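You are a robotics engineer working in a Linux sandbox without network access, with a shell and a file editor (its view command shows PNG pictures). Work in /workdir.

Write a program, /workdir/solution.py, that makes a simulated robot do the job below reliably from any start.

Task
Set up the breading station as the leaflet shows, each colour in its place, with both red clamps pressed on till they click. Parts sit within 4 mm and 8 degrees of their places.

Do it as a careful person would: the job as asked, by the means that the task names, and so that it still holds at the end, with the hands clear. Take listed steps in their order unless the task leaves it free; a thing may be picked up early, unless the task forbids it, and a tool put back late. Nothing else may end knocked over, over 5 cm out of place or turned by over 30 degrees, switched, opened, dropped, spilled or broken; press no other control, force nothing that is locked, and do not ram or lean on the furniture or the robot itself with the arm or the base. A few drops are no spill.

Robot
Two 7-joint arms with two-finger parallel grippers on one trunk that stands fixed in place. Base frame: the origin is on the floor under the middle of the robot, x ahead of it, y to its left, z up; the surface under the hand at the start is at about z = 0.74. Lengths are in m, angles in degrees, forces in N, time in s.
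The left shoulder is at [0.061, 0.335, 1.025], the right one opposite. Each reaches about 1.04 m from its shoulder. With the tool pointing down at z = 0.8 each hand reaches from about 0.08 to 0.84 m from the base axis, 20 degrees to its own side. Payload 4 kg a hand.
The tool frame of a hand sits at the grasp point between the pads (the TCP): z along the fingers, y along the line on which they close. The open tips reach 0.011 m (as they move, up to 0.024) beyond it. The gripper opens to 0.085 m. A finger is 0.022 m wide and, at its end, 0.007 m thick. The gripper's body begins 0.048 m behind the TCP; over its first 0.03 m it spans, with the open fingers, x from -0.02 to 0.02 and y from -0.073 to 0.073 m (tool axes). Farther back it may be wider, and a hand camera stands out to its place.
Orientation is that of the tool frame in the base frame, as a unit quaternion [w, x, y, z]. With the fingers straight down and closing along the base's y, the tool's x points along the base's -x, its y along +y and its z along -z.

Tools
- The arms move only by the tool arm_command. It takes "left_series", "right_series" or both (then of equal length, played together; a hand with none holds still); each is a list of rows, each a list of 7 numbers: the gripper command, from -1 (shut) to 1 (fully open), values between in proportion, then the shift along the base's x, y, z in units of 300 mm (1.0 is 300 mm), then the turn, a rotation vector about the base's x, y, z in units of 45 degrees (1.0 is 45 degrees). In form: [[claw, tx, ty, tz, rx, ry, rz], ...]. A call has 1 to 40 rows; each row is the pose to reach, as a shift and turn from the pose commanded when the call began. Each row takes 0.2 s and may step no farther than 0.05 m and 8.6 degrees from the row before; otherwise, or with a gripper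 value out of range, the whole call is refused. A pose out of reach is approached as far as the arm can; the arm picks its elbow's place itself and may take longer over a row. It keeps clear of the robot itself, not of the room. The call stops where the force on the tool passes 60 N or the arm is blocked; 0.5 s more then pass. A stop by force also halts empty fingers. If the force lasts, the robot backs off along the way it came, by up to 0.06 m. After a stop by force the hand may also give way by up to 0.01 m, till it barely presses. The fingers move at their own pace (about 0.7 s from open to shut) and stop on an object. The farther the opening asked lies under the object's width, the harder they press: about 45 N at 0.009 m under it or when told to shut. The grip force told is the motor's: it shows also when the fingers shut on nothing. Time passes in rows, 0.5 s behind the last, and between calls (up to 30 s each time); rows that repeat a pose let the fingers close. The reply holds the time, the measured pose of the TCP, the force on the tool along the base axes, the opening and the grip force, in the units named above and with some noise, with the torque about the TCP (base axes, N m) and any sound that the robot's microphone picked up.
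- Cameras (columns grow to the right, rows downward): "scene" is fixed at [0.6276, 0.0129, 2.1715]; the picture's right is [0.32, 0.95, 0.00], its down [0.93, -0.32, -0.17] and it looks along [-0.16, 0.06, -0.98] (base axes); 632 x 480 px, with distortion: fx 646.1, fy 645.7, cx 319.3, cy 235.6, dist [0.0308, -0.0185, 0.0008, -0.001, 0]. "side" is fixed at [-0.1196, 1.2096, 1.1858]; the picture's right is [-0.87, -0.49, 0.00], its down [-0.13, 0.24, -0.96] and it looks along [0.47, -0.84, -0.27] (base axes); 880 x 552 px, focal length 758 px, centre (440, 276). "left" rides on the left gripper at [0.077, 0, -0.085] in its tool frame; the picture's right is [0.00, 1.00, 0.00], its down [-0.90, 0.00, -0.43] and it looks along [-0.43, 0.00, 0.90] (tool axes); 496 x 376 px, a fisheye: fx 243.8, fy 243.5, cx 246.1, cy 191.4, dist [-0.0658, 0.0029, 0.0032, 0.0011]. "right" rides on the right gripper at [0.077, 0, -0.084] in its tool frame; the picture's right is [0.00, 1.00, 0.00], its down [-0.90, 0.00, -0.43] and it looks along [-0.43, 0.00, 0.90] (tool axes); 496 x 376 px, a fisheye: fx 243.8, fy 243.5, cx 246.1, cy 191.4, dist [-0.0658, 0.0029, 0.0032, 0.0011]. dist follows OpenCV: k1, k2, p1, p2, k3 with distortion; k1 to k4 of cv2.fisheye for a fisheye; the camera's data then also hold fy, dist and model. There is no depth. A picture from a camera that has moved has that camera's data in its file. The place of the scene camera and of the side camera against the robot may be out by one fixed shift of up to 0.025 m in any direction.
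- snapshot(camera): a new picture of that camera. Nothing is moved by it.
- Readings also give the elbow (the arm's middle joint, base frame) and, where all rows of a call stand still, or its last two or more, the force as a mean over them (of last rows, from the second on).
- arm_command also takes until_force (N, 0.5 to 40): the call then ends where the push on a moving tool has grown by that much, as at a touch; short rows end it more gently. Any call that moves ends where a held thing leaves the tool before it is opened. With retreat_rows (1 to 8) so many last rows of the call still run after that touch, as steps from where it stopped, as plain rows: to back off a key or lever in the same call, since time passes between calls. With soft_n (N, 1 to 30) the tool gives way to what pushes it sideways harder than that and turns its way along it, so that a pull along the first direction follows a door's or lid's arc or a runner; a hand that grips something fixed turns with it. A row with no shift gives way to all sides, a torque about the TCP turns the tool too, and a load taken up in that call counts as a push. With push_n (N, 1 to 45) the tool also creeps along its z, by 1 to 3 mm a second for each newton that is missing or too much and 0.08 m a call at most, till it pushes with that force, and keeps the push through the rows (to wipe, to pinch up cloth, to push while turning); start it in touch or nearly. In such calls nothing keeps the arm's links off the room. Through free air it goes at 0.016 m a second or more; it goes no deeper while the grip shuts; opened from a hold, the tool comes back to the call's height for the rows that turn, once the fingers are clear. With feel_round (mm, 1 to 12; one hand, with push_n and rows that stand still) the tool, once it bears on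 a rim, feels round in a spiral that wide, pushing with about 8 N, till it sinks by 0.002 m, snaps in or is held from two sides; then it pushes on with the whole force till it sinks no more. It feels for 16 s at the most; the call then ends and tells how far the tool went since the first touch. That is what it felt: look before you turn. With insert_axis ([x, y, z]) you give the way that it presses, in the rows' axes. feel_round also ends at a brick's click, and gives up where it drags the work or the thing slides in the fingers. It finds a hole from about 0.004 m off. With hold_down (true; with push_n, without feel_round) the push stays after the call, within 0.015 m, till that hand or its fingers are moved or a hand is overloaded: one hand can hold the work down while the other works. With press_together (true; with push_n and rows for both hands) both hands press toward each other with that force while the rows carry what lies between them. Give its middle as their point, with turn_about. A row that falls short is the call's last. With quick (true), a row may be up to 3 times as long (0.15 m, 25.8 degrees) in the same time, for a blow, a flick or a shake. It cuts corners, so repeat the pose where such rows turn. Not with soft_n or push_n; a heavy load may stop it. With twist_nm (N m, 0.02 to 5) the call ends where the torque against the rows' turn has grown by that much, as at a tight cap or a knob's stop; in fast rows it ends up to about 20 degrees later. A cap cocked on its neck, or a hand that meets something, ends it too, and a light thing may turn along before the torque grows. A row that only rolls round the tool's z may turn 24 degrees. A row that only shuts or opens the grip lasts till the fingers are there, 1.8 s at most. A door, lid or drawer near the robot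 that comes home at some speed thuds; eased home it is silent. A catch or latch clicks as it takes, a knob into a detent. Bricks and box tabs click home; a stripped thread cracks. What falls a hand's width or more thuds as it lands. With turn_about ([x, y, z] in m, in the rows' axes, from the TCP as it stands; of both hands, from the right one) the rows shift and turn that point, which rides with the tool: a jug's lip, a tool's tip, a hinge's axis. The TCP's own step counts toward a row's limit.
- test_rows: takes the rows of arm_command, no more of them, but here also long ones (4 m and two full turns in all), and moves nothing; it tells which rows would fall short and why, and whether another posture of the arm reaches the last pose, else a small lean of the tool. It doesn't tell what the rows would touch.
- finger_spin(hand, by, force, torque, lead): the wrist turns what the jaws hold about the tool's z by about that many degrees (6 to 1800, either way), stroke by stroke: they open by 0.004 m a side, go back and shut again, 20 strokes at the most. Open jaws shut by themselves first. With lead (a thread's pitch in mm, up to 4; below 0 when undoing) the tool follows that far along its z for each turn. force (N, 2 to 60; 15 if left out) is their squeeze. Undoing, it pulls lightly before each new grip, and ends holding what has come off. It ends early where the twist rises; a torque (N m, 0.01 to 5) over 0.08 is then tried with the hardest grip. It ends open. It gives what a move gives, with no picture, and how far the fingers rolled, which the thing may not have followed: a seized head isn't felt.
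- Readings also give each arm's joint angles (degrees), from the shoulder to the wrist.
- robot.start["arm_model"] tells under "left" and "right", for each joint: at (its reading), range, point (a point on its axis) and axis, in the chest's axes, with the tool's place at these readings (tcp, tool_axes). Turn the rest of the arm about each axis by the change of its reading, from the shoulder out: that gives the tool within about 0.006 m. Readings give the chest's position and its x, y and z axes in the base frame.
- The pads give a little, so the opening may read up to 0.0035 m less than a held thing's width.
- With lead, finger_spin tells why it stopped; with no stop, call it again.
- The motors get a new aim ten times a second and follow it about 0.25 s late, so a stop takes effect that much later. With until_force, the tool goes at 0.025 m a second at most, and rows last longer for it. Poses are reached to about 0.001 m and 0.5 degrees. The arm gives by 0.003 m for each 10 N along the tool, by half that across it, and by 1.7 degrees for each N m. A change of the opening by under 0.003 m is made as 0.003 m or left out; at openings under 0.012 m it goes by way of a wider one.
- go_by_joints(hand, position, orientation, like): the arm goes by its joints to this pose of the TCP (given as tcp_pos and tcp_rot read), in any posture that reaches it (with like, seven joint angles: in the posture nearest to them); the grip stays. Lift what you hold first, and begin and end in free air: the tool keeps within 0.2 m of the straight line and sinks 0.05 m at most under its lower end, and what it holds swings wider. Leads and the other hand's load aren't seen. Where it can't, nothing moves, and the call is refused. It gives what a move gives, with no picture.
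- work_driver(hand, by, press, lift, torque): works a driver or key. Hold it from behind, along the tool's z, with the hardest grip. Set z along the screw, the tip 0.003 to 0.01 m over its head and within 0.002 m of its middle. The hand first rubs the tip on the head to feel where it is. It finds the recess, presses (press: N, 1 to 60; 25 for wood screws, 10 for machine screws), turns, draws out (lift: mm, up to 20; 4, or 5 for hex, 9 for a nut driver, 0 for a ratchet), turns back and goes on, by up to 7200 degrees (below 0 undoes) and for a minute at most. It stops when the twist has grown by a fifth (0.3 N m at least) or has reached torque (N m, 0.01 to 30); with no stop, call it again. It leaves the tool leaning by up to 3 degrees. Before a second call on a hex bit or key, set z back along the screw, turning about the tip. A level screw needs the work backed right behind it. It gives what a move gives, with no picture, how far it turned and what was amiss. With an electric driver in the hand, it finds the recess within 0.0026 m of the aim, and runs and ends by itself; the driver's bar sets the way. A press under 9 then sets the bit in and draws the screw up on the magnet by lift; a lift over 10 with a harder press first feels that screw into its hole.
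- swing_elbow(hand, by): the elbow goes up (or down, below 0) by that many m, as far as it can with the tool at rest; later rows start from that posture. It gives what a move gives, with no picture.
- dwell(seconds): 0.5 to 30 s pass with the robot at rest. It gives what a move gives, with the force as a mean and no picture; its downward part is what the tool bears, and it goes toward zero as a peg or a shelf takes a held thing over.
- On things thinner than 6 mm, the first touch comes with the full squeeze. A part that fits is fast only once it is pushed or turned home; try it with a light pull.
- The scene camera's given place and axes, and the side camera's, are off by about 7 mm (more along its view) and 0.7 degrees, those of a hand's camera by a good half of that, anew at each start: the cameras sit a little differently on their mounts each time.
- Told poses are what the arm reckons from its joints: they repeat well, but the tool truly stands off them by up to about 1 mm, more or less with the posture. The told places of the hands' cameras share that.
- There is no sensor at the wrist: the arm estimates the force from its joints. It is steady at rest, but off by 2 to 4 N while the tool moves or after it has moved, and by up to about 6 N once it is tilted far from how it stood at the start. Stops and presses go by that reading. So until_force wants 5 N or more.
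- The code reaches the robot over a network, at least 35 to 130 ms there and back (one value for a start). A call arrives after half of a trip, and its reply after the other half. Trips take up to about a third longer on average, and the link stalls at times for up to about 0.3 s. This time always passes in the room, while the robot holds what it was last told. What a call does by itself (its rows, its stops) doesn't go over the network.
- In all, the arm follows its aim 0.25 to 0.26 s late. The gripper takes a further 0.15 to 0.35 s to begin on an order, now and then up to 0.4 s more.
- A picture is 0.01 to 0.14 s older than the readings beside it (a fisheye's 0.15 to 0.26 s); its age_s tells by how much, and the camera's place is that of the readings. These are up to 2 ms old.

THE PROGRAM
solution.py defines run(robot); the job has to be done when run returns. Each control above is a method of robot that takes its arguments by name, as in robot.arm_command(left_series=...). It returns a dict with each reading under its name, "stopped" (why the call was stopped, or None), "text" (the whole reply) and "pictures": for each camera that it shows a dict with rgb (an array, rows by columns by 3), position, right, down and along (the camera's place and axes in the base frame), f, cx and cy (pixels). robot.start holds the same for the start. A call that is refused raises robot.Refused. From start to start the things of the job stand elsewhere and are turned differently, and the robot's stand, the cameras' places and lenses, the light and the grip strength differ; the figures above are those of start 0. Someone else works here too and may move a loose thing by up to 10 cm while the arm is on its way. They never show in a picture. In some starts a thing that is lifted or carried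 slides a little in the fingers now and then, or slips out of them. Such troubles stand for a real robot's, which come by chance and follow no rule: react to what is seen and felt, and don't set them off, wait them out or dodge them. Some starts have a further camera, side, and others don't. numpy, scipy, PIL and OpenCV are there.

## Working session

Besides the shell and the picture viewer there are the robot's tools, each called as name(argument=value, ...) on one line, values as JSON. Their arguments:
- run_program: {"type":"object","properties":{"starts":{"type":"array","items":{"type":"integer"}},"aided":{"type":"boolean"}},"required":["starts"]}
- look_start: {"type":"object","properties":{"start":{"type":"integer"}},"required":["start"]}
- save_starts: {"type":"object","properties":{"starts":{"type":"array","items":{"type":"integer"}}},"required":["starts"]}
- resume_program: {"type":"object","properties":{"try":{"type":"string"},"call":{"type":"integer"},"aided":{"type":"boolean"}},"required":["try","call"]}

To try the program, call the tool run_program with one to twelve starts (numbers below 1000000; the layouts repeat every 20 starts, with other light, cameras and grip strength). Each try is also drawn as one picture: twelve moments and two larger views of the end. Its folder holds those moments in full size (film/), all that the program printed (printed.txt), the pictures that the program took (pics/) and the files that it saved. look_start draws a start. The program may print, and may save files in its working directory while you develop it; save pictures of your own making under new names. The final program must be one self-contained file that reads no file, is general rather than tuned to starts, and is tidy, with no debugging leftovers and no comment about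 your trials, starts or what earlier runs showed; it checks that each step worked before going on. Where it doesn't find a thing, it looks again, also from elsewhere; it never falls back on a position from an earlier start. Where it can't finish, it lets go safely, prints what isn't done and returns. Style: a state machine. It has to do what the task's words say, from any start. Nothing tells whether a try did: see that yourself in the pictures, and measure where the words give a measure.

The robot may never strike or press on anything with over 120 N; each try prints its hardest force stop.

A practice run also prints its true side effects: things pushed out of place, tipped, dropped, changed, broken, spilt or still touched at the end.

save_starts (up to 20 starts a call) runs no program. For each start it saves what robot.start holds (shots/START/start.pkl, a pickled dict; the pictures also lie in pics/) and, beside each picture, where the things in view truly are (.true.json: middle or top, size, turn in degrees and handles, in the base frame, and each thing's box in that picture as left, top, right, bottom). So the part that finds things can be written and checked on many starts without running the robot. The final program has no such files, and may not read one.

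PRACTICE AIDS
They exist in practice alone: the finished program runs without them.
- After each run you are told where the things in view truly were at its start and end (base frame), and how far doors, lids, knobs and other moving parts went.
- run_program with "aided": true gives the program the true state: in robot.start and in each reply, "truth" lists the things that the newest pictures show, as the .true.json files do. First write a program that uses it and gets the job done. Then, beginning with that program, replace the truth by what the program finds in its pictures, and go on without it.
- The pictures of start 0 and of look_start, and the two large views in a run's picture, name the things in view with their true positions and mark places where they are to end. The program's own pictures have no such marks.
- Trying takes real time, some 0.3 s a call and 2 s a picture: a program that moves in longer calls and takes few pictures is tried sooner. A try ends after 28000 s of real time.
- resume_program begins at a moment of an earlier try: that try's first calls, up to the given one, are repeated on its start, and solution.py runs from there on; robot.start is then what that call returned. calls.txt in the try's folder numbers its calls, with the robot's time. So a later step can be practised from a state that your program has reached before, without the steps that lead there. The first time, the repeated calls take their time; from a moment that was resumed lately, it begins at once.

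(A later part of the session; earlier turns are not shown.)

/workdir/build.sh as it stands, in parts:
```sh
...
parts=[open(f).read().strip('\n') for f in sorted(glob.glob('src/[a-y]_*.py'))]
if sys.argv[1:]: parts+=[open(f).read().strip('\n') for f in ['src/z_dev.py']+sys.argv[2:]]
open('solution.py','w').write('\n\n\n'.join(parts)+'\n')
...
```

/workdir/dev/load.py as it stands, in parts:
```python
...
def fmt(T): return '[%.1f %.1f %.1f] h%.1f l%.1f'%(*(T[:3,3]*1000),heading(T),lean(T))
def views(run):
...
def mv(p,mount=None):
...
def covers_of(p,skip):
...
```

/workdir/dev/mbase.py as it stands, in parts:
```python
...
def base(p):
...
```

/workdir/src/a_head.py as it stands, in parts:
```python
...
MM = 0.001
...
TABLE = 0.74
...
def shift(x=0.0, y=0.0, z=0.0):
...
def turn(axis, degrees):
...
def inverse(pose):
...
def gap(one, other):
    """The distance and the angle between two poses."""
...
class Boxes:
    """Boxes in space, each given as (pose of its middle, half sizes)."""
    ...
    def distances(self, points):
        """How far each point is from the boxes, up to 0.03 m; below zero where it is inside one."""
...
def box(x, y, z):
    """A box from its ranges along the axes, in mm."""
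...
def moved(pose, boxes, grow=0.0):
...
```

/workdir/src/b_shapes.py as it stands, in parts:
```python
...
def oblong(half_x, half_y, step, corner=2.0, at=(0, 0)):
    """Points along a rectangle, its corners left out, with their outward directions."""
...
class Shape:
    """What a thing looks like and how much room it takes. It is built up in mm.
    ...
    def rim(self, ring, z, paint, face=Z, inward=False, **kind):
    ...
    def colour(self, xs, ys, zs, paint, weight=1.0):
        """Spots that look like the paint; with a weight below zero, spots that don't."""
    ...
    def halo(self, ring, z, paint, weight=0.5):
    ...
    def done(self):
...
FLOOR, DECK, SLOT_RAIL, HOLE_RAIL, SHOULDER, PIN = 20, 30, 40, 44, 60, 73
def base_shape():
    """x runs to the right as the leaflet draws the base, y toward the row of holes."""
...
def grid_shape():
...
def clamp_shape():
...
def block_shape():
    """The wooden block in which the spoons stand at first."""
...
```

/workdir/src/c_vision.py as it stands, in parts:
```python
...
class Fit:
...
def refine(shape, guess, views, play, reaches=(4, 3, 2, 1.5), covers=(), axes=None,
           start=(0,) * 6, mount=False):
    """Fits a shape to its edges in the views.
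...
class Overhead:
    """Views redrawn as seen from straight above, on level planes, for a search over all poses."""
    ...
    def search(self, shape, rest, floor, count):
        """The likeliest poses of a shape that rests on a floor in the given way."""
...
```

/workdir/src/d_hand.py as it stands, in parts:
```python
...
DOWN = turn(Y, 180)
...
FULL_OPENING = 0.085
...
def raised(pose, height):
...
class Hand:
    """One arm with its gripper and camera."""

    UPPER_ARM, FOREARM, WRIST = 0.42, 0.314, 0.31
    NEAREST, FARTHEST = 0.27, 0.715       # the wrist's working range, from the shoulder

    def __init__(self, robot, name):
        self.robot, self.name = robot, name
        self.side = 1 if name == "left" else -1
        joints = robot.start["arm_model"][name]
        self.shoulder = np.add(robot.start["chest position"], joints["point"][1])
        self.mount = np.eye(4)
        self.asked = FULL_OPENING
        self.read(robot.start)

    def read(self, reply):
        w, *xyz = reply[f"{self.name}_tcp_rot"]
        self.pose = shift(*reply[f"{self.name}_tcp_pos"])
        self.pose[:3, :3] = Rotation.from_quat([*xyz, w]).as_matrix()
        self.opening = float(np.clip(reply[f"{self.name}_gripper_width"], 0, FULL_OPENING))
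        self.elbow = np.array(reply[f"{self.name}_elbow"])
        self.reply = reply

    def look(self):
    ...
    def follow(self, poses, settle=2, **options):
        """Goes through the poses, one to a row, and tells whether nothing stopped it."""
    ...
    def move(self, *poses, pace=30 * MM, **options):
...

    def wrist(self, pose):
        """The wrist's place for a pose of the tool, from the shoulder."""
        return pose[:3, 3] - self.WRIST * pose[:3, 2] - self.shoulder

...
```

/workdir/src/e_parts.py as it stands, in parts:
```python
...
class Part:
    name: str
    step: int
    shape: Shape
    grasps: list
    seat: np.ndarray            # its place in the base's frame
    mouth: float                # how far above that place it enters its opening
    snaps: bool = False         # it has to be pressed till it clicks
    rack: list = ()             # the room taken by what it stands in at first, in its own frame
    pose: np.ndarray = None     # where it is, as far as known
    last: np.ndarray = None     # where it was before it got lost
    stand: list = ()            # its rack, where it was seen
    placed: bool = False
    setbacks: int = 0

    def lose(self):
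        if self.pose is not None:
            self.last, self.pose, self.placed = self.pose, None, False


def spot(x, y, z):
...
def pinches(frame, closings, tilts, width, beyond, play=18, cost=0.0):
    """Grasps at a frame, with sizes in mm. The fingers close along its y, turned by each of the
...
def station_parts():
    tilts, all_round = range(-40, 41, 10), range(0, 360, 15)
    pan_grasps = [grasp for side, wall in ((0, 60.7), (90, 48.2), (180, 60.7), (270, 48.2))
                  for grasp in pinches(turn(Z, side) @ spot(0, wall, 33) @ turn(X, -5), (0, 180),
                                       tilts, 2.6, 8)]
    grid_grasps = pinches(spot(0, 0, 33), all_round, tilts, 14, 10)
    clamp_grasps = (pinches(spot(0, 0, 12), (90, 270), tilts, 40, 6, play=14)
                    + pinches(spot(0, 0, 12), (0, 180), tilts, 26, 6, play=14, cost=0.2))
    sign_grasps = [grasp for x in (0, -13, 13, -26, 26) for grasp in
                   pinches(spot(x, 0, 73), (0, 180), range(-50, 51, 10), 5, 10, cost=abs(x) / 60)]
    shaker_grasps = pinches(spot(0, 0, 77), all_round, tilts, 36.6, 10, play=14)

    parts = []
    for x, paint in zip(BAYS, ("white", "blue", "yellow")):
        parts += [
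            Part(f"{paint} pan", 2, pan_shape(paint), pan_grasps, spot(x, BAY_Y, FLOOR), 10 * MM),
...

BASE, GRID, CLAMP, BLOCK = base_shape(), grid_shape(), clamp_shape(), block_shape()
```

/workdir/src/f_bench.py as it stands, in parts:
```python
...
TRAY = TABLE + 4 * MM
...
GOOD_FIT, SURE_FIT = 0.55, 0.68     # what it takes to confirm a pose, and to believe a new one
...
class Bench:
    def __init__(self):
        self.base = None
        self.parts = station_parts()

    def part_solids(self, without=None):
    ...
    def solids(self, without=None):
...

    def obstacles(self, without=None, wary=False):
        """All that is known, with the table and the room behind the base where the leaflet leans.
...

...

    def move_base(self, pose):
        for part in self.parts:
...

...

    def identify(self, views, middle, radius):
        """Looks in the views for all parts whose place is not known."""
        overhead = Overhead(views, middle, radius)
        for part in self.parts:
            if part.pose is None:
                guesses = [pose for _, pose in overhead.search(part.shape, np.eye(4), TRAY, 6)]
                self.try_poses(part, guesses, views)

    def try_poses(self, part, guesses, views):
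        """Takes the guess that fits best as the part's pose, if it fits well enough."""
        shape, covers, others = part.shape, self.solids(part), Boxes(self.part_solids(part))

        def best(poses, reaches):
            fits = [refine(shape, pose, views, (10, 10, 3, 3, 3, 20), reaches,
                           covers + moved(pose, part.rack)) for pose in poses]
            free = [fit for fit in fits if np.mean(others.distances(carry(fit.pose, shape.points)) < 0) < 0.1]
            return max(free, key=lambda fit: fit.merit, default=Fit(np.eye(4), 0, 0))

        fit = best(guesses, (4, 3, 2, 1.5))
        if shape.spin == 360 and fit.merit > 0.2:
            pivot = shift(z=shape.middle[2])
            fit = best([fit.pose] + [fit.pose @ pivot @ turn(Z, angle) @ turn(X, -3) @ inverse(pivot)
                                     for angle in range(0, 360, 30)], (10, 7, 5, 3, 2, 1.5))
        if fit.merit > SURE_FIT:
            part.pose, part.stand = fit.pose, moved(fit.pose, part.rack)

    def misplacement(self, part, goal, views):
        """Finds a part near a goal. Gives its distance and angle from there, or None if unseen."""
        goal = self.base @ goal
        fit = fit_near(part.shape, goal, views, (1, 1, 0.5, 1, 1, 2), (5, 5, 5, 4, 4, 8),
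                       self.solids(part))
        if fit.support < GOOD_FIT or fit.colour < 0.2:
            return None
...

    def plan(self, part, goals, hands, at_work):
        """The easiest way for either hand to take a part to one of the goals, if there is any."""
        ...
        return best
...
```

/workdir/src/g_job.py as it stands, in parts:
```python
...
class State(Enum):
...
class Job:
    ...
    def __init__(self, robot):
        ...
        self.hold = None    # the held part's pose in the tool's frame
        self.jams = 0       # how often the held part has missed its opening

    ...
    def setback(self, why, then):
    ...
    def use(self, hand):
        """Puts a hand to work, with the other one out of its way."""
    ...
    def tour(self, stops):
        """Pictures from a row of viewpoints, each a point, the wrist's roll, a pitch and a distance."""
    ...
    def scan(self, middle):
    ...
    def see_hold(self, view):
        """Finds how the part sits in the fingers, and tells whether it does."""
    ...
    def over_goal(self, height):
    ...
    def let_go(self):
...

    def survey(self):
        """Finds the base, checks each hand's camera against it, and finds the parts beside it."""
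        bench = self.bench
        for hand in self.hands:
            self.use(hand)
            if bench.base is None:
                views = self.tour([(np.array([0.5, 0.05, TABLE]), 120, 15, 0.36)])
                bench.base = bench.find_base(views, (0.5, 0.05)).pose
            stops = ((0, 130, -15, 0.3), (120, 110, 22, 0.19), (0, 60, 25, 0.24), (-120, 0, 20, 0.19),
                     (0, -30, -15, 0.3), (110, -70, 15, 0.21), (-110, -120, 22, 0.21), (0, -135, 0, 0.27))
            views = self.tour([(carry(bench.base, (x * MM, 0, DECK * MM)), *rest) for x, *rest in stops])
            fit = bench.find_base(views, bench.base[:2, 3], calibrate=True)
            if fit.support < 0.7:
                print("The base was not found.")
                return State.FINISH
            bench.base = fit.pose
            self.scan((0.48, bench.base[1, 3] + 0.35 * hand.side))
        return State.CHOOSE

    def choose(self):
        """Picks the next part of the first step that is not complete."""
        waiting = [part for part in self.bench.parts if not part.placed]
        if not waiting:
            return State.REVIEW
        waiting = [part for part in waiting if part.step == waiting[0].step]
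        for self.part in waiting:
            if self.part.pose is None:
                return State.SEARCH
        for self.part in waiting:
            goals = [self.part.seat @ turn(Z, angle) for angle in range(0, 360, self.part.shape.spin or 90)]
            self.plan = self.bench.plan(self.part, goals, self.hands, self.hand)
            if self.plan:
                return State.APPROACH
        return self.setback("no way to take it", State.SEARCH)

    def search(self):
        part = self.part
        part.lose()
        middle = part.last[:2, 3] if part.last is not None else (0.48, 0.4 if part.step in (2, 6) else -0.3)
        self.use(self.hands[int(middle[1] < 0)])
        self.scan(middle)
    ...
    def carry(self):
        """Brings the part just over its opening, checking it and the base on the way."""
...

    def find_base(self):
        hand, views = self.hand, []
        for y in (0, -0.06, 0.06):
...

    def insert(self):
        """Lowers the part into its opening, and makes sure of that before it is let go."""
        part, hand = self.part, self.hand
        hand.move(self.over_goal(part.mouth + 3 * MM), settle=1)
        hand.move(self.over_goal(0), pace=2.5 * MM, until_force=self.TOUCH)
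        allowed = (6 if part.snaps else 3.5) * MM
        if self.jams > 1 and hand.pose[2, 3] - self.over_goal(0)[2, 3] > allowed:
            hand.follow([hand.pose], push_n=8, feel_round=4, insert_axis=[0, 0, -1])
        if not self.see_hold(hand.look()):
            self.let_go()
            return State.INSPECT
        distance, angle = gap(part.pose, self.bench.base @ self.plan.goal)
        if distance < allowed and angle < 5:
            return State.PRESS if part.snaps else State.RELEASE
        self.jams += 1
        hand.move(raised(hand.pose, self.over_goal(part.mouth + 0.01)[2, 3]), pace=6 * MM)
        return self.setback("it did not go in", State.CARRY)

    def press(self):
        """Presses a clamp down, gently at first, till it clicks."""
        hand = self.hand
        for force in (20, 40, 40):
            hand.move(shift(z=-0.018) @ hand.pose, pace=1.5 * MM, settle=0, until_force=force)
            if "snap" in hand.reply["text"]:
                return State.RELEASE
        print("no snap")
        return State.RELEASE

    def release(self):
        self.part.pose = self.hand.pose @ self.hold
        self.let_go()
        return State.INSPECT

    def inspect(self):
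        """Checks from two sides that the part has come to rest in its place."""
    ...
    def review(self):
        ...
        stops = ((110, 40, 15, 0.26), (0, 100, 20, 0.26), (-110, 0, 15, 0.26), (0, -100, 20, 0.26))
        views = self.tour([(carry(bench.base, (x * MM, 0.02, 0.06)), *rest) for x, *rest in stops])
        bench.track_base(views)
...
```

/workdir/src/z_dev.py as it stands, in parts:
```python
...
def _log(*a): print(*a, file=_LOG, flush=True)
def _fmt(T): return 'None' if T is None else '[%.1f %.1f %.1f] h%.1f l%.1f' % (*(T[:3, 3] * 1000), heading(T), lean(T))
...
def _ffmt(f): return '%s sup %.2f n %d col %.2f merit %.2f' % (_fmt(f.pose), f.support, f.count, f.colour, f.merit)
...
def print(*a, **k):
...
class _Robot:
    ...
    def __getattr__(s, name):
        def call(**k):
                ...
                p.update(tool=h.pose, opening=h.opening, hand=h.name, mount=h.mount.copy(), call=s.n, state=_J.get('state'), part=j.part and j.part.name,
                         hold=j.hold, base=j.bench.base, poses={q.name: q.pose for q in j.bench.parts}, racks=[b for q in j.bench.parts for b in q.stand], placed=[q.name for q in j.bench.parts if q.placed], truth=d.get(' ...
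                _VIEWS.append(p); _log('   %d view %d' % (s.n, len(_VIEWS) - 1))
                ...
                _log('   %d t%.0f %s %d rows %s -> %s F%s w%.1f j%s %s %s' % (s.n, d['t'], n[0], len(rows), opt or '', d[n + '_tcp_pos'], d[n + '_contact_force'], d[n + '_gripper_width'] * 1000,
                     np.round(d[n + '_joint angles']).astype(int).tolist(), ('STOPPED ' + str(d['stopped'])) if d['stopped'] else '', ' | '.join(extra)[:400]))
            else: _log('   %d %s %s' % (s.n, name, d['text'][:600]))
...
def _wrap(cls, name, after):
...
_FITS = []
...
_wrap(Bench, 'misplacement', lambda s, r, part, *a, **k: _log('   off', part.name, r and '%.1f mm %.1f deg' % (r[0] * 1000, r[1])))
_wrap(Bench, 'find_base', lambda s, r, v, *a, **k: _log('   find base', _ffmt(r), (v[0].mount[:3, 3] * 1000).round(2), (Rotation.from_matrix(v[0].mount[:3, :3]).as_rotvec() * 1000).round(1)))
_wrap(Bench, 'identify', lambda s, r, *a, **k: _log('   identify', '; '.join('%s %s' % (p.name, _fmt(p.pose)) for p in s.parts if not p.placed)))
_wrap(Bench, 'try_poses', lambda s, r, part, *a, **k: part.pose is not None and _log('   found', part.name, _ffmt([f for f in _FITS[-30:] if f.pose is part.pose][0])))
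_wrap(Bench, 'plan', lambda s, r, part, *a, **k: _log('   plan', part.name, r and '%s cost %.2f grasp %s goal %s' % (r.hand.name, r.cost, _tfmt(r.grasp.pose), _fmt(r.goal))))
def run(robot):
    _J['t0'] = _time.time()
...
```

View /workdir/view/a.png

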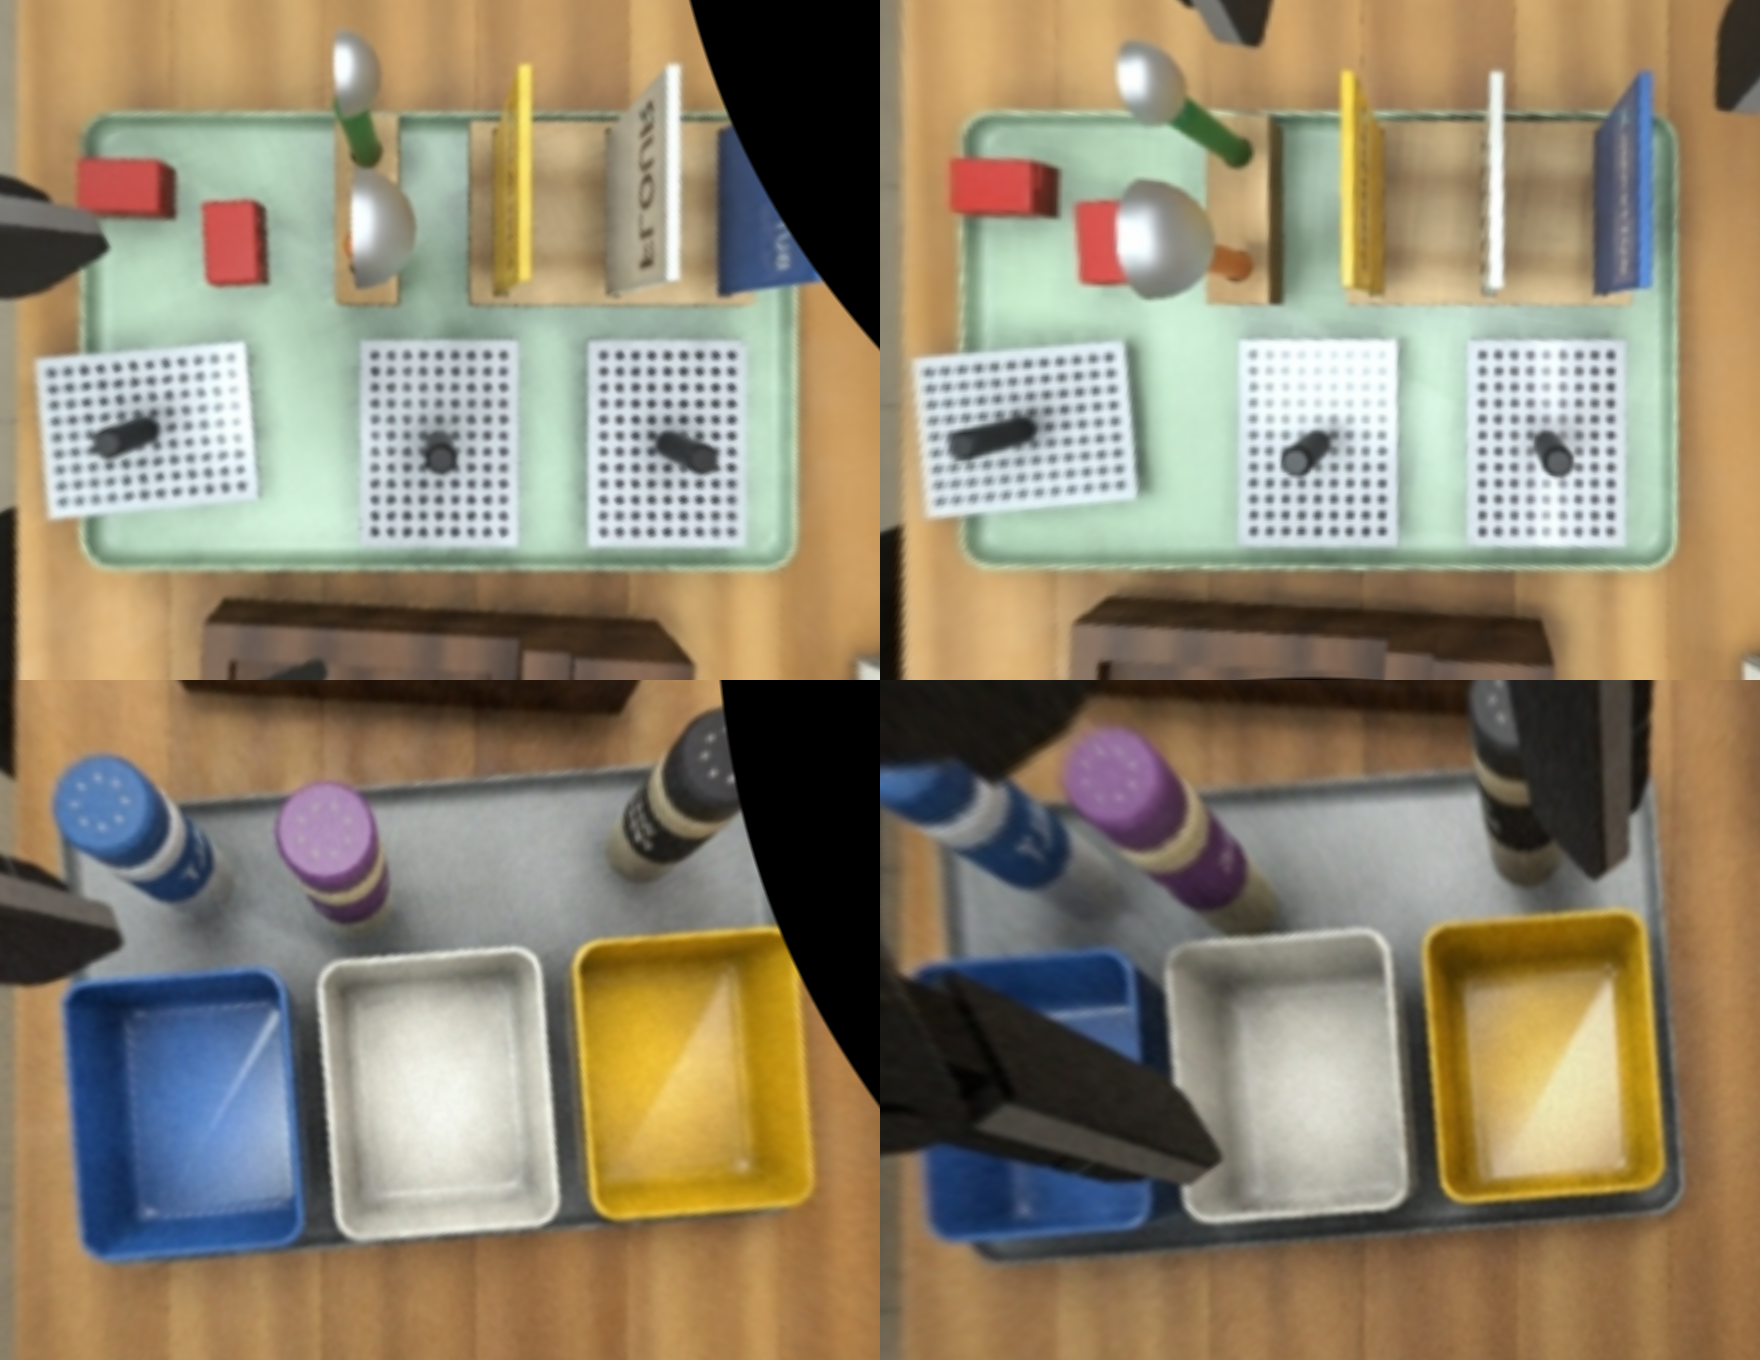

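```bash
cd /workdir; cat >> src/b_shapes.py <<'P'


def tray_shape(half_x=180, half_y=115, top=12):
    rims = [box((s * (half_x - 6), s * half_x), (-half_y, half_y), (0, top)) for s in (-1, 1)]
    rims += [box((-half_x, half_x), (s * (half_y - 6), s * half_y), (0, top)) for s in (-1, 1)]
    shape = Shape(rims + [box((-half_x, half_x), (-half_y, half_y), (0, 4))])
    shape.rim(oblong(half_x, half_y, 8, 16), top, "steel", crease=True)
    shape.colour(range(-165, 166, 55), (-100, 0, 100), [4], "steel")
    shape.halo(oblong(half_x + 12, half_y + 12, 60), 0, "steel", 1.0)
    return shape.done()
P
cd dev; cat > t13.py <<'P'
from load import *
for run in ('005','006_start101'):
  V=views(run)
  for idx,mid in ((range(9,13),(.48,.42)),(range(21,25),(.48,-.27))):
    vs=[mv(V[i]) for i in idx];cov=covers_of(V[25],None);t=time.time()
    S=tray_shape();g=Overhead(vs,mid,.28).search(S,np.eye(4),TABLE,3)
    F=[refine(S,p,vs,(10,10,.3,.2,.2,3),(6,4,3,2),cov) for _,p in g];print(run,'%.1fs'%(time.time()-t),[(round(a,2),fmt(f.pose),round(f.support,2),round(f.colour,2)) for (a,_),f in zip(g,F)])
    P0=max(F,key=lambda f:f.merit).pose
    R=[(round(refine(tray_shape(hx,hy,top),P0,vs,(10,10,.01,.01,.01,3),(3,2),cov).support,2),hx,hy,top) for hx in(179,180,181) for hy in (114,115,116) for top in (8,10,12,14)]
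    print(sorted(R)[::-1][:6])
P
python t13.py
```

```text
005 0.4s [(np.float32(1.03), '[454.9 453.8 740.1] h0.2 l0.1', np.float64(0.72), np.float32(0.92)), (np.float32(0.77), '[482.6 454.3 740.1] h0.2 l0.1', np.float64(0.61), np.float32(0.62)), (np.float32(0.74), '[383.4 453.6 740.1] h0.2 l0.1', np.float64(0.48), np.float32(0.95))]
[(np.float64(0.78), 179, 116, 14), (np.float64(0.77), 179, 114, 10), (np.float64(0.76), 180, 116, 12), (np.float64(0.76), 179, 116, 12), (np.float64(0.76), 179, 116, 10), (np.float64(0.76), 179, 115, 14)]
005 0.4s [(np.float32(1.29), '[470.5 -229.5 740.0] h0.0 l0.1', np.float64(0.93), np.float32(0.87)), (np.float32(1.01), '[365.0 -229.5 740.0] h-0.0 l0.1', np.float64(0.61), np.float32(0.81)), (np.float32(0.99), '[526.0 -229.5 740.0] h0.0 l0.1', np.float64(0.66), np.float32(0.74))]
[(np.float64(0.94), 181, 116, 12), (np.float64(0.94), 179, 115, 14), (np.float64(0.93), 181, 116, 14), (np.float64(0.93), 180, 116, 14), (np.float64(0.93), 180, 116, 12), (np.float64(0.93), 180, 115, 12)]
006_start101 0.4s [(np.float32(1.05), '[466.2 394.1 740.1] h175.5 l0.1', np.float64(0.75), np.float32(0.93)), (np.float32(0.81), '[518.4 390.1 740.1] h175.5 l0.1', np.float64(0.55), np.float32(0.68)), (np.float32(0.79), '[352.1 402.9 740.1] h175.6 l0.1', np.float64(0.51), np.float32(0.8))]
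[(np.float64(0.8), 180, 114, 10), (np.float64(0.79), 179, 114, 12), (np.float64(0.79), 179, 114, 10), (np.float64(0.77), 180, 115, 10), (np.float64(0.77), 180, 114, 8), (np.float64(0.76), 181, 114, 8)]
006_start101 0.4s [(np.float32(1.35), '[468.9 -280.0 739.8] h0.1 l0.0', np.float64(0.93), np.float32(0.88)), (np.float32(1.16), '[449.8 -280.0 739.8] h0.0 l0.1', np.float64(0.76), np.float32(0.86)), (np.float32(1.0), '[520.3 -280.0 739.9] h0.1 l0.0', np.float64(0.66), np.float32(0.73))]
[(np.float64(0.95), 181, 116, 12), (np.float64(0.94), 181, 116, 10), (np.float64(0.93), 180, 116, 12), (np.float64(0.93), 180, 116, 10), (np.float64(0.93), 180, 115, 12), (np.float64(0.93), 179, 115, 12)]
```

```bash
cd /workdir; python - <<'P'
def sub(f,a,b,n=1):
    s=open(f).read(); assert a in s,(f,a); open(f,'w').write(s.replace(a,b) if n==0 else s.replace(a,b,n))
def between(f,a,b,new):
    s=open(f).read(); i=s.index(a); j=s.index(b,i); open(f,'w').write(s[:i]+new+s[j:])
f='src/b_shapes.py'
s=open(f).read(); s=s[:s.index('def tray_shape')]+'''def tray_shape():
    rims = [box((s * 174, s * 180), (-115, 115), (0, 12)) for s in (-1, 1)]
    rims += [box((-180, 180), (s * 109, s * 115), (0, 12)) for s in (-1, 1)]
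    shape = Shape(rims + [box((-180, 180), (-115, 115), (0, 4))])
    shape.rim(oblong(180, 115, 8, 16), 12, "steel", crease=True)
    shape.colour(range(-165, 166, 55), (-100, 0, 100), [4], "steel")
    shape.halo(oblong(192, 127, 60), 0, "steel", 1.0)
    return shape.done()
'''; open(f,'w').write(s)

f='src/e_parts.py'
sub(f,'BASE, GRID, CLAMP, BLOCK = base_shape(), grid_shape(), clamp_shape(), block_shape()','BASE, GRID, CLAMP = base_shape(), grid_shape(), clamp_shape()\nBLOCK, TRAY = block_shape(), tray_shape()')
between(f,'    clamp_grasps = (','    sign_grasps','''    clamp_grasps = [grasp for z, cost in ((12, 0), (16.5, 0.8))
                    for closings, width in (((90, 270), 40), ((0, 180), 26))
                    for grasp in pinches(spot(0, 0, z), closings, tilts, width, 6, 14, cost)]
''')
sub(f,"    last: np.ndarray = None ","    merit: float = 0.0          # of the fit that found it there\n    last: np.ndarray = None ")
sub(f,"self.last, self.pose, self.placed = self.pose, None, False","self.last, self.pose, self.merit, self.placed = self.pose, None, 0.0, False")

f='src/d_hand.py'
sub(f,"        self.asked = FULL_OPENING\n","        self.calibrated = False\n        self.clicked = False\n        self.asked = FULL_OPENING\n")
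sub(f,"        self.reply = reply\n","        self.force = np.array(reply[f\"{self.name}_contact_force\"])\n        self.clicked |= any(sound in reply[\"text\"].partition(\"heard\")[2] for sound in (\"snap\", \"click\"))\n        self.reply = reply\n")
sub(f,"    def wrist(self, pose):",'''    def ease(self):
        """Gives way till the tool barely presses."""
        for _ in range(8):
            if np.linalg.norm(self.force) > 8:
                self.follow([shift(*(0.25 * MM * self.force)) @ self.pose], settle=1)

    def feel_in(self, force, width):
        """Feels round for the opening under what it holds, and presses that down into it."""
        self.follow([self.pose], push_n=force, feel_round=width, insert_axis=[0, 0, -1])
        self.ease()

    def wrist(self, pose):''')
sub(f,"0.27, 0.715 ","0.255, 0.715 ")

f='src/f_bench.py'
s=open(f).read().replace('TRAY','TRAY_FLOOR'); open(f,'w').write(s)
sub(f,"        self.parts = station_parts()\n","        self.trays = []\n        self.parts = station_parts()\n")
between(f,"    def obstacles(","    def move_base(",'''    def leaflet(self):
        """The room behind the base, where the leaflet leans."""
        foot = shift(self.base[0, 3] + 0.2, self.base[1, 3], TABLE) @ turn(Y, 20)
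        return moved(foot, [box((0, 200), (-220, 220), (0, 320))])

    def obstacles(self, without=None, wary=False):
        """All that is known. Trays not found may be anywhere, and so may parts if it is wary."""
        unknown = 0 if len(self.trays) == 2 else 12
        if self.base is None or wary and any(part.pose is None for part in self.parts):
            unknown = 135
        room = moved(shift(z=TABLE), [box((150, 1200), (-1200, 1200), (-50, unknown))])
        if self.base is not None:
            room += self.solids(without) + self.leaflet()
        return Boxes(room + [solid for tray in self.trays for solid in moved(tray, TRAY.solids)])

    def find_base(self, view, middle):
        """Looks for the base, with the parts that it carries, and tells whether it is there."""
        def covers(pose):
            return [solid for part in self.parts if part.pose is not None for solid in moved(
                pose @ inverse(self.base) @ part.pose if part.placed else part.pose, part.shape.solids)]

        guesses = Overhead([view], middle, 0.36).search(BASE, np.eye(4), TABLE, 4)
        fit = max((refine(BASE, pose, [view], (20, 20, 2, 0.1, 0.1, 5), (8, 6, 4, 3, 2), covers(pose))
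                   for _, pose in guesses), key=lambda fit: fit.support)
        if fit.support > SURE_FIT and fit.count > 100:
            self.move_base(fit.pose)
        return fit.support > SURE_FIT and fit.count > 100

    def calibrate(self, views):
        """Fits the camera's mount and the base together, and tells whether that worked."""
        fit = refine(BASE, self.base, views, (10, 10, 2, 0.1, 0.1, 3),
                     (12, 9, 6, 4, 3, 2, 1.5, 1.5, 1.5), self.part_solids(), mount=True)
        if fit.support > 0.75:
            self.move_base(fit.pose)
        else:
            views[0].mount[:] = np.eye(4)
        return fit.support > 0.75

''')
between(f,"    def identify(","    def misplacement(",'''    def identify(self, views, middle, radius):
        """Looks in the views for all parts whose place is not known for sure, and for a tray."""
        overhead = Overhead(views, middle, radius)
        for part in self.parts:
            if part.merit < 0.85 and not part.placed:
                guesses = [pose for _, pose in overhead.search(part.shape, np.eye(4), TRAY_FLOOR, 6)]
                self.try_poses(part, guesses, views)
        fit = max((refine(TRAY, pose, views, (10, 10, 0.3, 0.2, 0.2, 3), (6, 4, 3, 2), self.solids())
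                   for _, pose in overhead.search(TRAY, np.eye(4), TABLE, 3)), key=lambda fit: fit.merit)
        if fit.merit > 0.6:
            self.trays = [tray for tray in self.trays if gap(tray, fit.pose)[0] > 0.22] + [fit.pose]

    def try_poses(self, part, guesses, views):
        """Takes the guess that fits best as the part's pose, if it fits well enough."""
        shape, covers = part.shape, self.solids(part)
        others = Boxes(self.part_solids(part) + self.leaflet())

        def best(poses, reaches):
            fits = [refine(shape, pose, views, (10, 10, 3, 3, 3, 20), reaches,
                           covers + moved(pose, part.rack)) for pose in poses]
            free = [fit for fit in fits if np.mean(others.distances(carry(fit.pose, shape.points)) < 0) < 0.1]
            return max(free, key=lambda fit: fit.merit, default=Fit(np.eye(4), 0, 0))

        fit = best(guesses, (4, 3, 2, 1.5))
        if shape.spin == 360 and fit.merit > 0.2:
            pivot = shift(z=shape.middle[2])
            fit = best([fit.pose] + [fit.pose @ pivot @ turn(Z, angle) @ turn(X, -3) @ inverse(pivot)
                                     for angle in range(0, 360, 30)], (10, 7, 5, 3, 2, 1.5))
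        if fit.merit > max(SURE_FIT, part.merit):
            part.pose, part.merit, part.stand = fit.pose, fit.merit, moved(fit.pose, part.rack)

''')
sub(f,"    def plan(self, part, goals, hands, at_work):",'''    def next_plan(self, parts, hands, at_work):
        """The easiest of the parts to seat next. Parts that are alike may change places for that."""
        plans = []
        for part, twin in itertools.product(parts, parts):
            if twin.shape is part.shape:
                goals = [part.seat @ turn(Z, angle) for angle in range(0, 360, part.shape.spin or 90)]
                plans.append((self.plan(twin, goals, hands, at_work), part, twin))
        plan, part, twin = min(plans, key=lambda entry: entry[0].cost if entry[0] else np.inf)
        part.pose, twin.pose = twin.pose, part.pose
        return part, plan

    def plan(self, part, goals, hands, at_work):''')

f='src/g_job.py'
s=open(f).read().replace('TRAY','TRAY_FLOOR'); open(f,'w').write(s)
sub(f,"        self.jams = 0       #","        self.base_losses = 0\n        self.jams = 0       #")
between(f,"    def survey(","    def search(",'''    def survey(self):
        """Checks each hand's camera against the base, and finds the parts on that hand's side."""
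        bench = self.bench
        stops = ((0, 130, -15, 0.3), (120, 110, 22, 0.19), (0, 60, 25, 0.24), (-120, 0, 20, 0.19),
                 (0, -30, -15, 0.3), (110, -70, 15, 0.21), (-110, -120, 22, 0.21), (0, -135, 0, 0.27))
        for hand in self.hands:
            if hand.calibrated:
                continue
            self.use(hand)
            if bench.base is None:
                return State.FIND_BASE
            hand.calibrated = bench.calibrate(self.tour(
                [(carry(bench.base, (x * MM, 0, DECK * MM)), *rest) for x, *rest in stops]))
            if not hand.calibrated:
                return State.FIND_BASE
            self.scan((0.48, bench.base[1, 3] + 0.35 * hand.side))
        return State.CHOOSE

    def find_base(self):
        """Looks for the base from one viewpoint after another."""
        self.base_losses += 1
        middle = (0.5, 0.05) if self.bench.base is None else self.bench.base[:2, 3]
        for y, roll in ((0, 120), (0, 30), (-0.12, -30), (0.12, -110), (-0.25, 100), (0.25, 0)):
            point = np.array([middle[0], middle[1] + y, TABLE])
            view, = self.tour([(point, roll, 15, 0.36)])
            if self.base_losses < 7 and self.bench.find_base(view, point):
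                return State.SURVEY if self.hold is None else State.CARRY
        print("The base was not found.")
        return State.FINISH

    def choose(self):
        """Picks the next part of the first step that is not complete."""
        waiting = [part for part in self.bench.parts if not part.placed]
        if not waiting:
            return State.REVIEW
        waiting = [part for part in waiting if part.step == waiting[0].step]
        for self.part in waiting:
            if self.part.pose is None:
                return State.SEARCH
        self.part, self.plan = self.bench.next_plan(waiting, self.hands, self.hand)
        return State.APPROACH if self.plan else self.setback("no way to take it", State.SEARCH)

''')
between(f,"    def find_base(self):\n        hand, views","    def release(",'''    def insert(self):
        """Lowers the part into its opening, and makes sure of that before it is let go."""
        part, hand = self.part, self.hand
        hand.clicked = False
        hand.move(self.over_goal(part.mouth + 3 * MM), settle=1)
        hand.move(self.over_goal(0), pace=2.5 * MM, until_force=self.TOUCH)
        allowed = (6 if part.snaps else 3.5) * MM
        if hand.pose[2, 3] - self.over_goal(0)[2, 3] > allowed and (self.jams or part.step in (4, 6, 7)):
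            hand.feel_in(self.TOUCH, min(2 + self.jams, 4))
        if not self.see_hold(hand.look()):
            self.let_go()
            return State.INSPECT
        distance, angle = gap(part.pose, self.bench.base @ self.plan.goal)
        if distance < allowed and angle < 5:
            return State.PRESS if part.snaps else State.RELEASE
        return self.withdraw("it did not go in")

    def withdraw(self, why):
        self.jams += 1
        self.hand.move(raised(self.hand.pose, self.over_goal(self.part.mouth + 0.01)[2, 3]), pace=6 * MM)
        return self.setback(why, State.CARRY)

    def press(self):
        """Presses a clamp down, gently at first, till it clicks."""
        hand = self.hand
        for force in (20, 40):
            if not hand.clicked:
                hand.move(shift(z=-0.03) @ hand.pose, pace=1.5 * MM, settle=0, until_force=force)
                hand.ease()
        if not hand.clicked:
            hand.feel_in(45, 1)
        return State.RELEASE if hand.clicked else self.withdraw("it did not click")

''')
sub(f,"(x * MM, 0.02, 0.06)","(x * MM, 0.02, 0.06)")
f='src/z_dev.py'
between(f,"_wrap(Bench, 'find_base'","_wrap(Bench, 'identify'","""_wrap(Bench, 'find_base', lambda s, r, *a, **k: _log('   find base', r, _ffmt(max(_FITS[-4:], key=lambda f: f.support))))
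_wrap(Bench, 'calibrate', lambda s, r, v: _log('   calibrate', r, _ffmt(_FITS[-1]), (v[0].mount[:3, 3] * 1000).round(2), (Rotation.from_matrix(v[0].mount[:3, :3]).as_rotvec() * 1000).round(1)))
""")
between(f,"_wrap(Bench, 'identify'","_wrap(Bench, 'plan',","""_wrap(Bench, 'identify', lambda s, r, *a, **k: _log('   identify missing:', [p.name for p in s.parts if p.pose is None], 'trays', [_fmt(t) for t in s.trays]))
_wrap(Bench, 'try_poses', lambda s, r, part, *a, **k: [_log('   found', part.name, _ffmt(f)) for f in _FITS[-60:] if f.pose is part.pose])
""")
sub(f,"_wrap(Bench, 'plan', lambda s, r, part, *a, **k: _log('   plan', part.name, r and","_wrap(Bench, 'next_plan', lambda s, rr, *a, **k: (lambda part, r: _log('   plan', part.name, _fmt(part.pose), r and")
sub(f,"_fmt(r.goal))))\n","_fmt(r.goal))))(*rr))\n")
sub(f,"str(d['stopped']))","str(d['stopped'])[:75])")
sub(f,"placed=[q.name","trays=list(j.bench.trays), placed=[q.name")
P
./build.sh dev; cd dev; cat > t14.py <<'P'
from load import *
for run in ('006_start102','006_start105','006_start114','006_start101'):
    V=views(run);b=Bench();m=np.eye(4);t=time.time()
    print(b.find_base(mv(V[0],m),(.5,.05)),fmt(b.base),b.calibrate([mv(V[i],m) for i in range(1,9)]),fmt(b.base),(m[:3,3]*1000).round(1),'%.1fs'%(time.time()-t))
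b.identify([mv(V[i]) for i in range(9,13)],(.48,.4),.28);b.identify([mv(V[i]) for i in range(21,25)],(.48,-.3),.28)
for p in b.parts: print(p.name,fmt(p.pose),round(p.merit,2))
print([fmt(t) for t in b.trays])
class R: start=pickle.load(open('../shots/1/start.pkl','rb'))
H=[Hand(R,'left'),Hand(R,'right')];h=None
while True:
    w=[p for p in b.parts if not p.placed]
    if not w: break
    t=time.time();p,pl=b.next_plan([p for p in w if p.step==w[0].step],H,h);h=pl.hand
    print(p.name,fmt(p.pose),h.name,'%.2f'%pl.cost,fmt(pl.grasp.pose@DOWN),pl.grasp.width,'%.1fs'%(time.time()-t));p.pose=b.base@pl.goal;p.placed=True
P
python t14.py
```

```text
1508 solution.py
True [494.1 -1.4 737.2] h-91.1 l0.0 True [488.8 1.5 740.0] h-91.6 l0.1 [ 2.3 -4.9 -4.5] 1.4s
True [477.5 4.3 739.3] h91.0 l0.0 True [482.6 2.8 739.6] h91.4 l0.1 [-2.5  2.9  0.5] 1.4s
True [585.6 -57.6 738.3] h-90.9 l0.0 True [590.2 -52.2 739.3] h-90.5 l0.0 [ 4.1  4.4 -0.1] 1.4s
True [459.8 43.7 742.6] h-86.9 l0.0 True [460.5 47.4 739.6] h-87.0 l0.0 [0.8 2.3 4. ] 1.4s
white pan [468.4 434.8 743.6] h175.5 l0.5 0.95
blue pan [355.5 443.8 743.8] h175.4 l0.8 0.77
yellow pan [581.5 426.0 743.7] h175.5 l0.7 0.95
grid for the white pan [323.9 -235.9 744.2] h85.0 l1.6 0.99
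grid for the blue pan [583.0 -228.7 743.2] h0.1 l0.1 0.99
grid for the yellow pan [469.2 -228.8 743.4] h0.1 l0.1 0.96
left clamp [314.2 -355.4 743.1] h1.0 l0.7 0.99
right clamp [368.8 -327.8 743.5] h87.1 l1.2 0.9
white sign [554.0 -343.0 743.9] h90.1 l0.3 0.89
blue sign [609.2 -342.8 744.5] h89.9 l0.1 0.94
yellow sign [499.4 -343.2 744.2] h90.1 l0.4 0.93
blue shaker [346.1 328.1 744.5] h-0.1 l0.3 0.84
black shaker [573.0 310.9 743.9] h-2.6 l0.1 0.91
purple shaker [426.4 338.2 744.1] h12.7 l0.3 0.78
green spoon [434.6 -369.6 744.2] h-90.8 l0.2 0.88
orange spoon [434.7 -315.9 743.9] h-90.0 l3.1 0.86
['[466.2 394.2 740.1] h175.5 l0.1', '[468.9 -280.0 739.8] h0.1 l0.0']
yellow pan [581.5 426.0 743.7] h175.5 l0.7 left 0.25 [-49.6 0.0 49.5] h90.0 l5.0 0.0026000000000000003 0.6s
white pan [468.4 434.8 743.6] h175.5 l0.5 left 0.35 [-49.6 2.9 49.2] h-90.4 l11.2 0.0026000000000000003 0.5s
blue pan [355.5 443.8 743.8] h175.4 l0.8 left 1.16 [-0.0 -62.1 49.5] h180.0 l5.0 0.0026000000000000003 0.4s
grid for the yellow pan [323.9 -235.9 744.2] h85.0 l1.6 left 0.02 [0.0 0.0 47.6] h-90.0 l0.0 0.014 1.4s
grid for the white pan [583.0 -228.7 743.2] h0.1 l0.1 right 0.32 [0.0 -0.0 47.6] h120.0 l0.0 0.014 0.6s
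grid for the blue pan [469.2 -228.8 743.4] h0.1 l0.1 right 0.23 [2.5 -0.0 47.4] h180.0 l10.0 0.014 0.4s
right clamp [368.8 -327.8 743.5] h87.1 l1.2 left 2.20 [3.1 0.0 29.8] h0.0 l10.0 0.026000000000000002 7.3s
left clamp [314.2 -355.4 743.1] h1.0 l0.7 left 3.26 [-6.2 0.0 33.5] h0.0 l20.0 0.026000000000000002 1.6s
blue sign [609.2 -342.8 744.5] h89.9 l0.1 right 0.29 [0.0 -0.0 87.6] h180.0 l0.0 0.005 0.7s
white sign [554.0 -343.0 743.9] h90.1 l0.3 right 0.37 [-2.5 0.0 87.4] h180.0 l10.0 0.005 0.6s
yellow sign [499.4 -343.2 744.2] h90.1 l0.4 right 0.43 [-15.5 0.0 87.4] h0.0 l10.0 0.005 0.5s
purple shaker [426.4 338.2 744.1] h12.7 l0.3 left 0.25 [0.0 -0.0 90.1] h150.0 l0.0 0.0366 0.7s
black shaker [573.0 310.9 743.9] h-2.6 l0.1 left 0.07 [0.0 -0.0 90.1] h150.0 l0.0 0.0366 0.4s
blue shaker [346.1 328.1 744.5] h-0.1 l0.3 left 0.14 [2.0 -1.1 89.9] h150.0 l10.0 0.0366 0.2s
orange spoon [434.7 -315.9 743.9] h-90.0 l3.1 right 0.25 [0.0 9.8 114.4] h180.0 l0.0 0.0195 0.1s
green spoon [434.6 -369.6 744.2] h-90.8 l0.2 right 0.08 [-0.0 6.8 114.1] h0.0 l0.0 0.0135 0.0s
```

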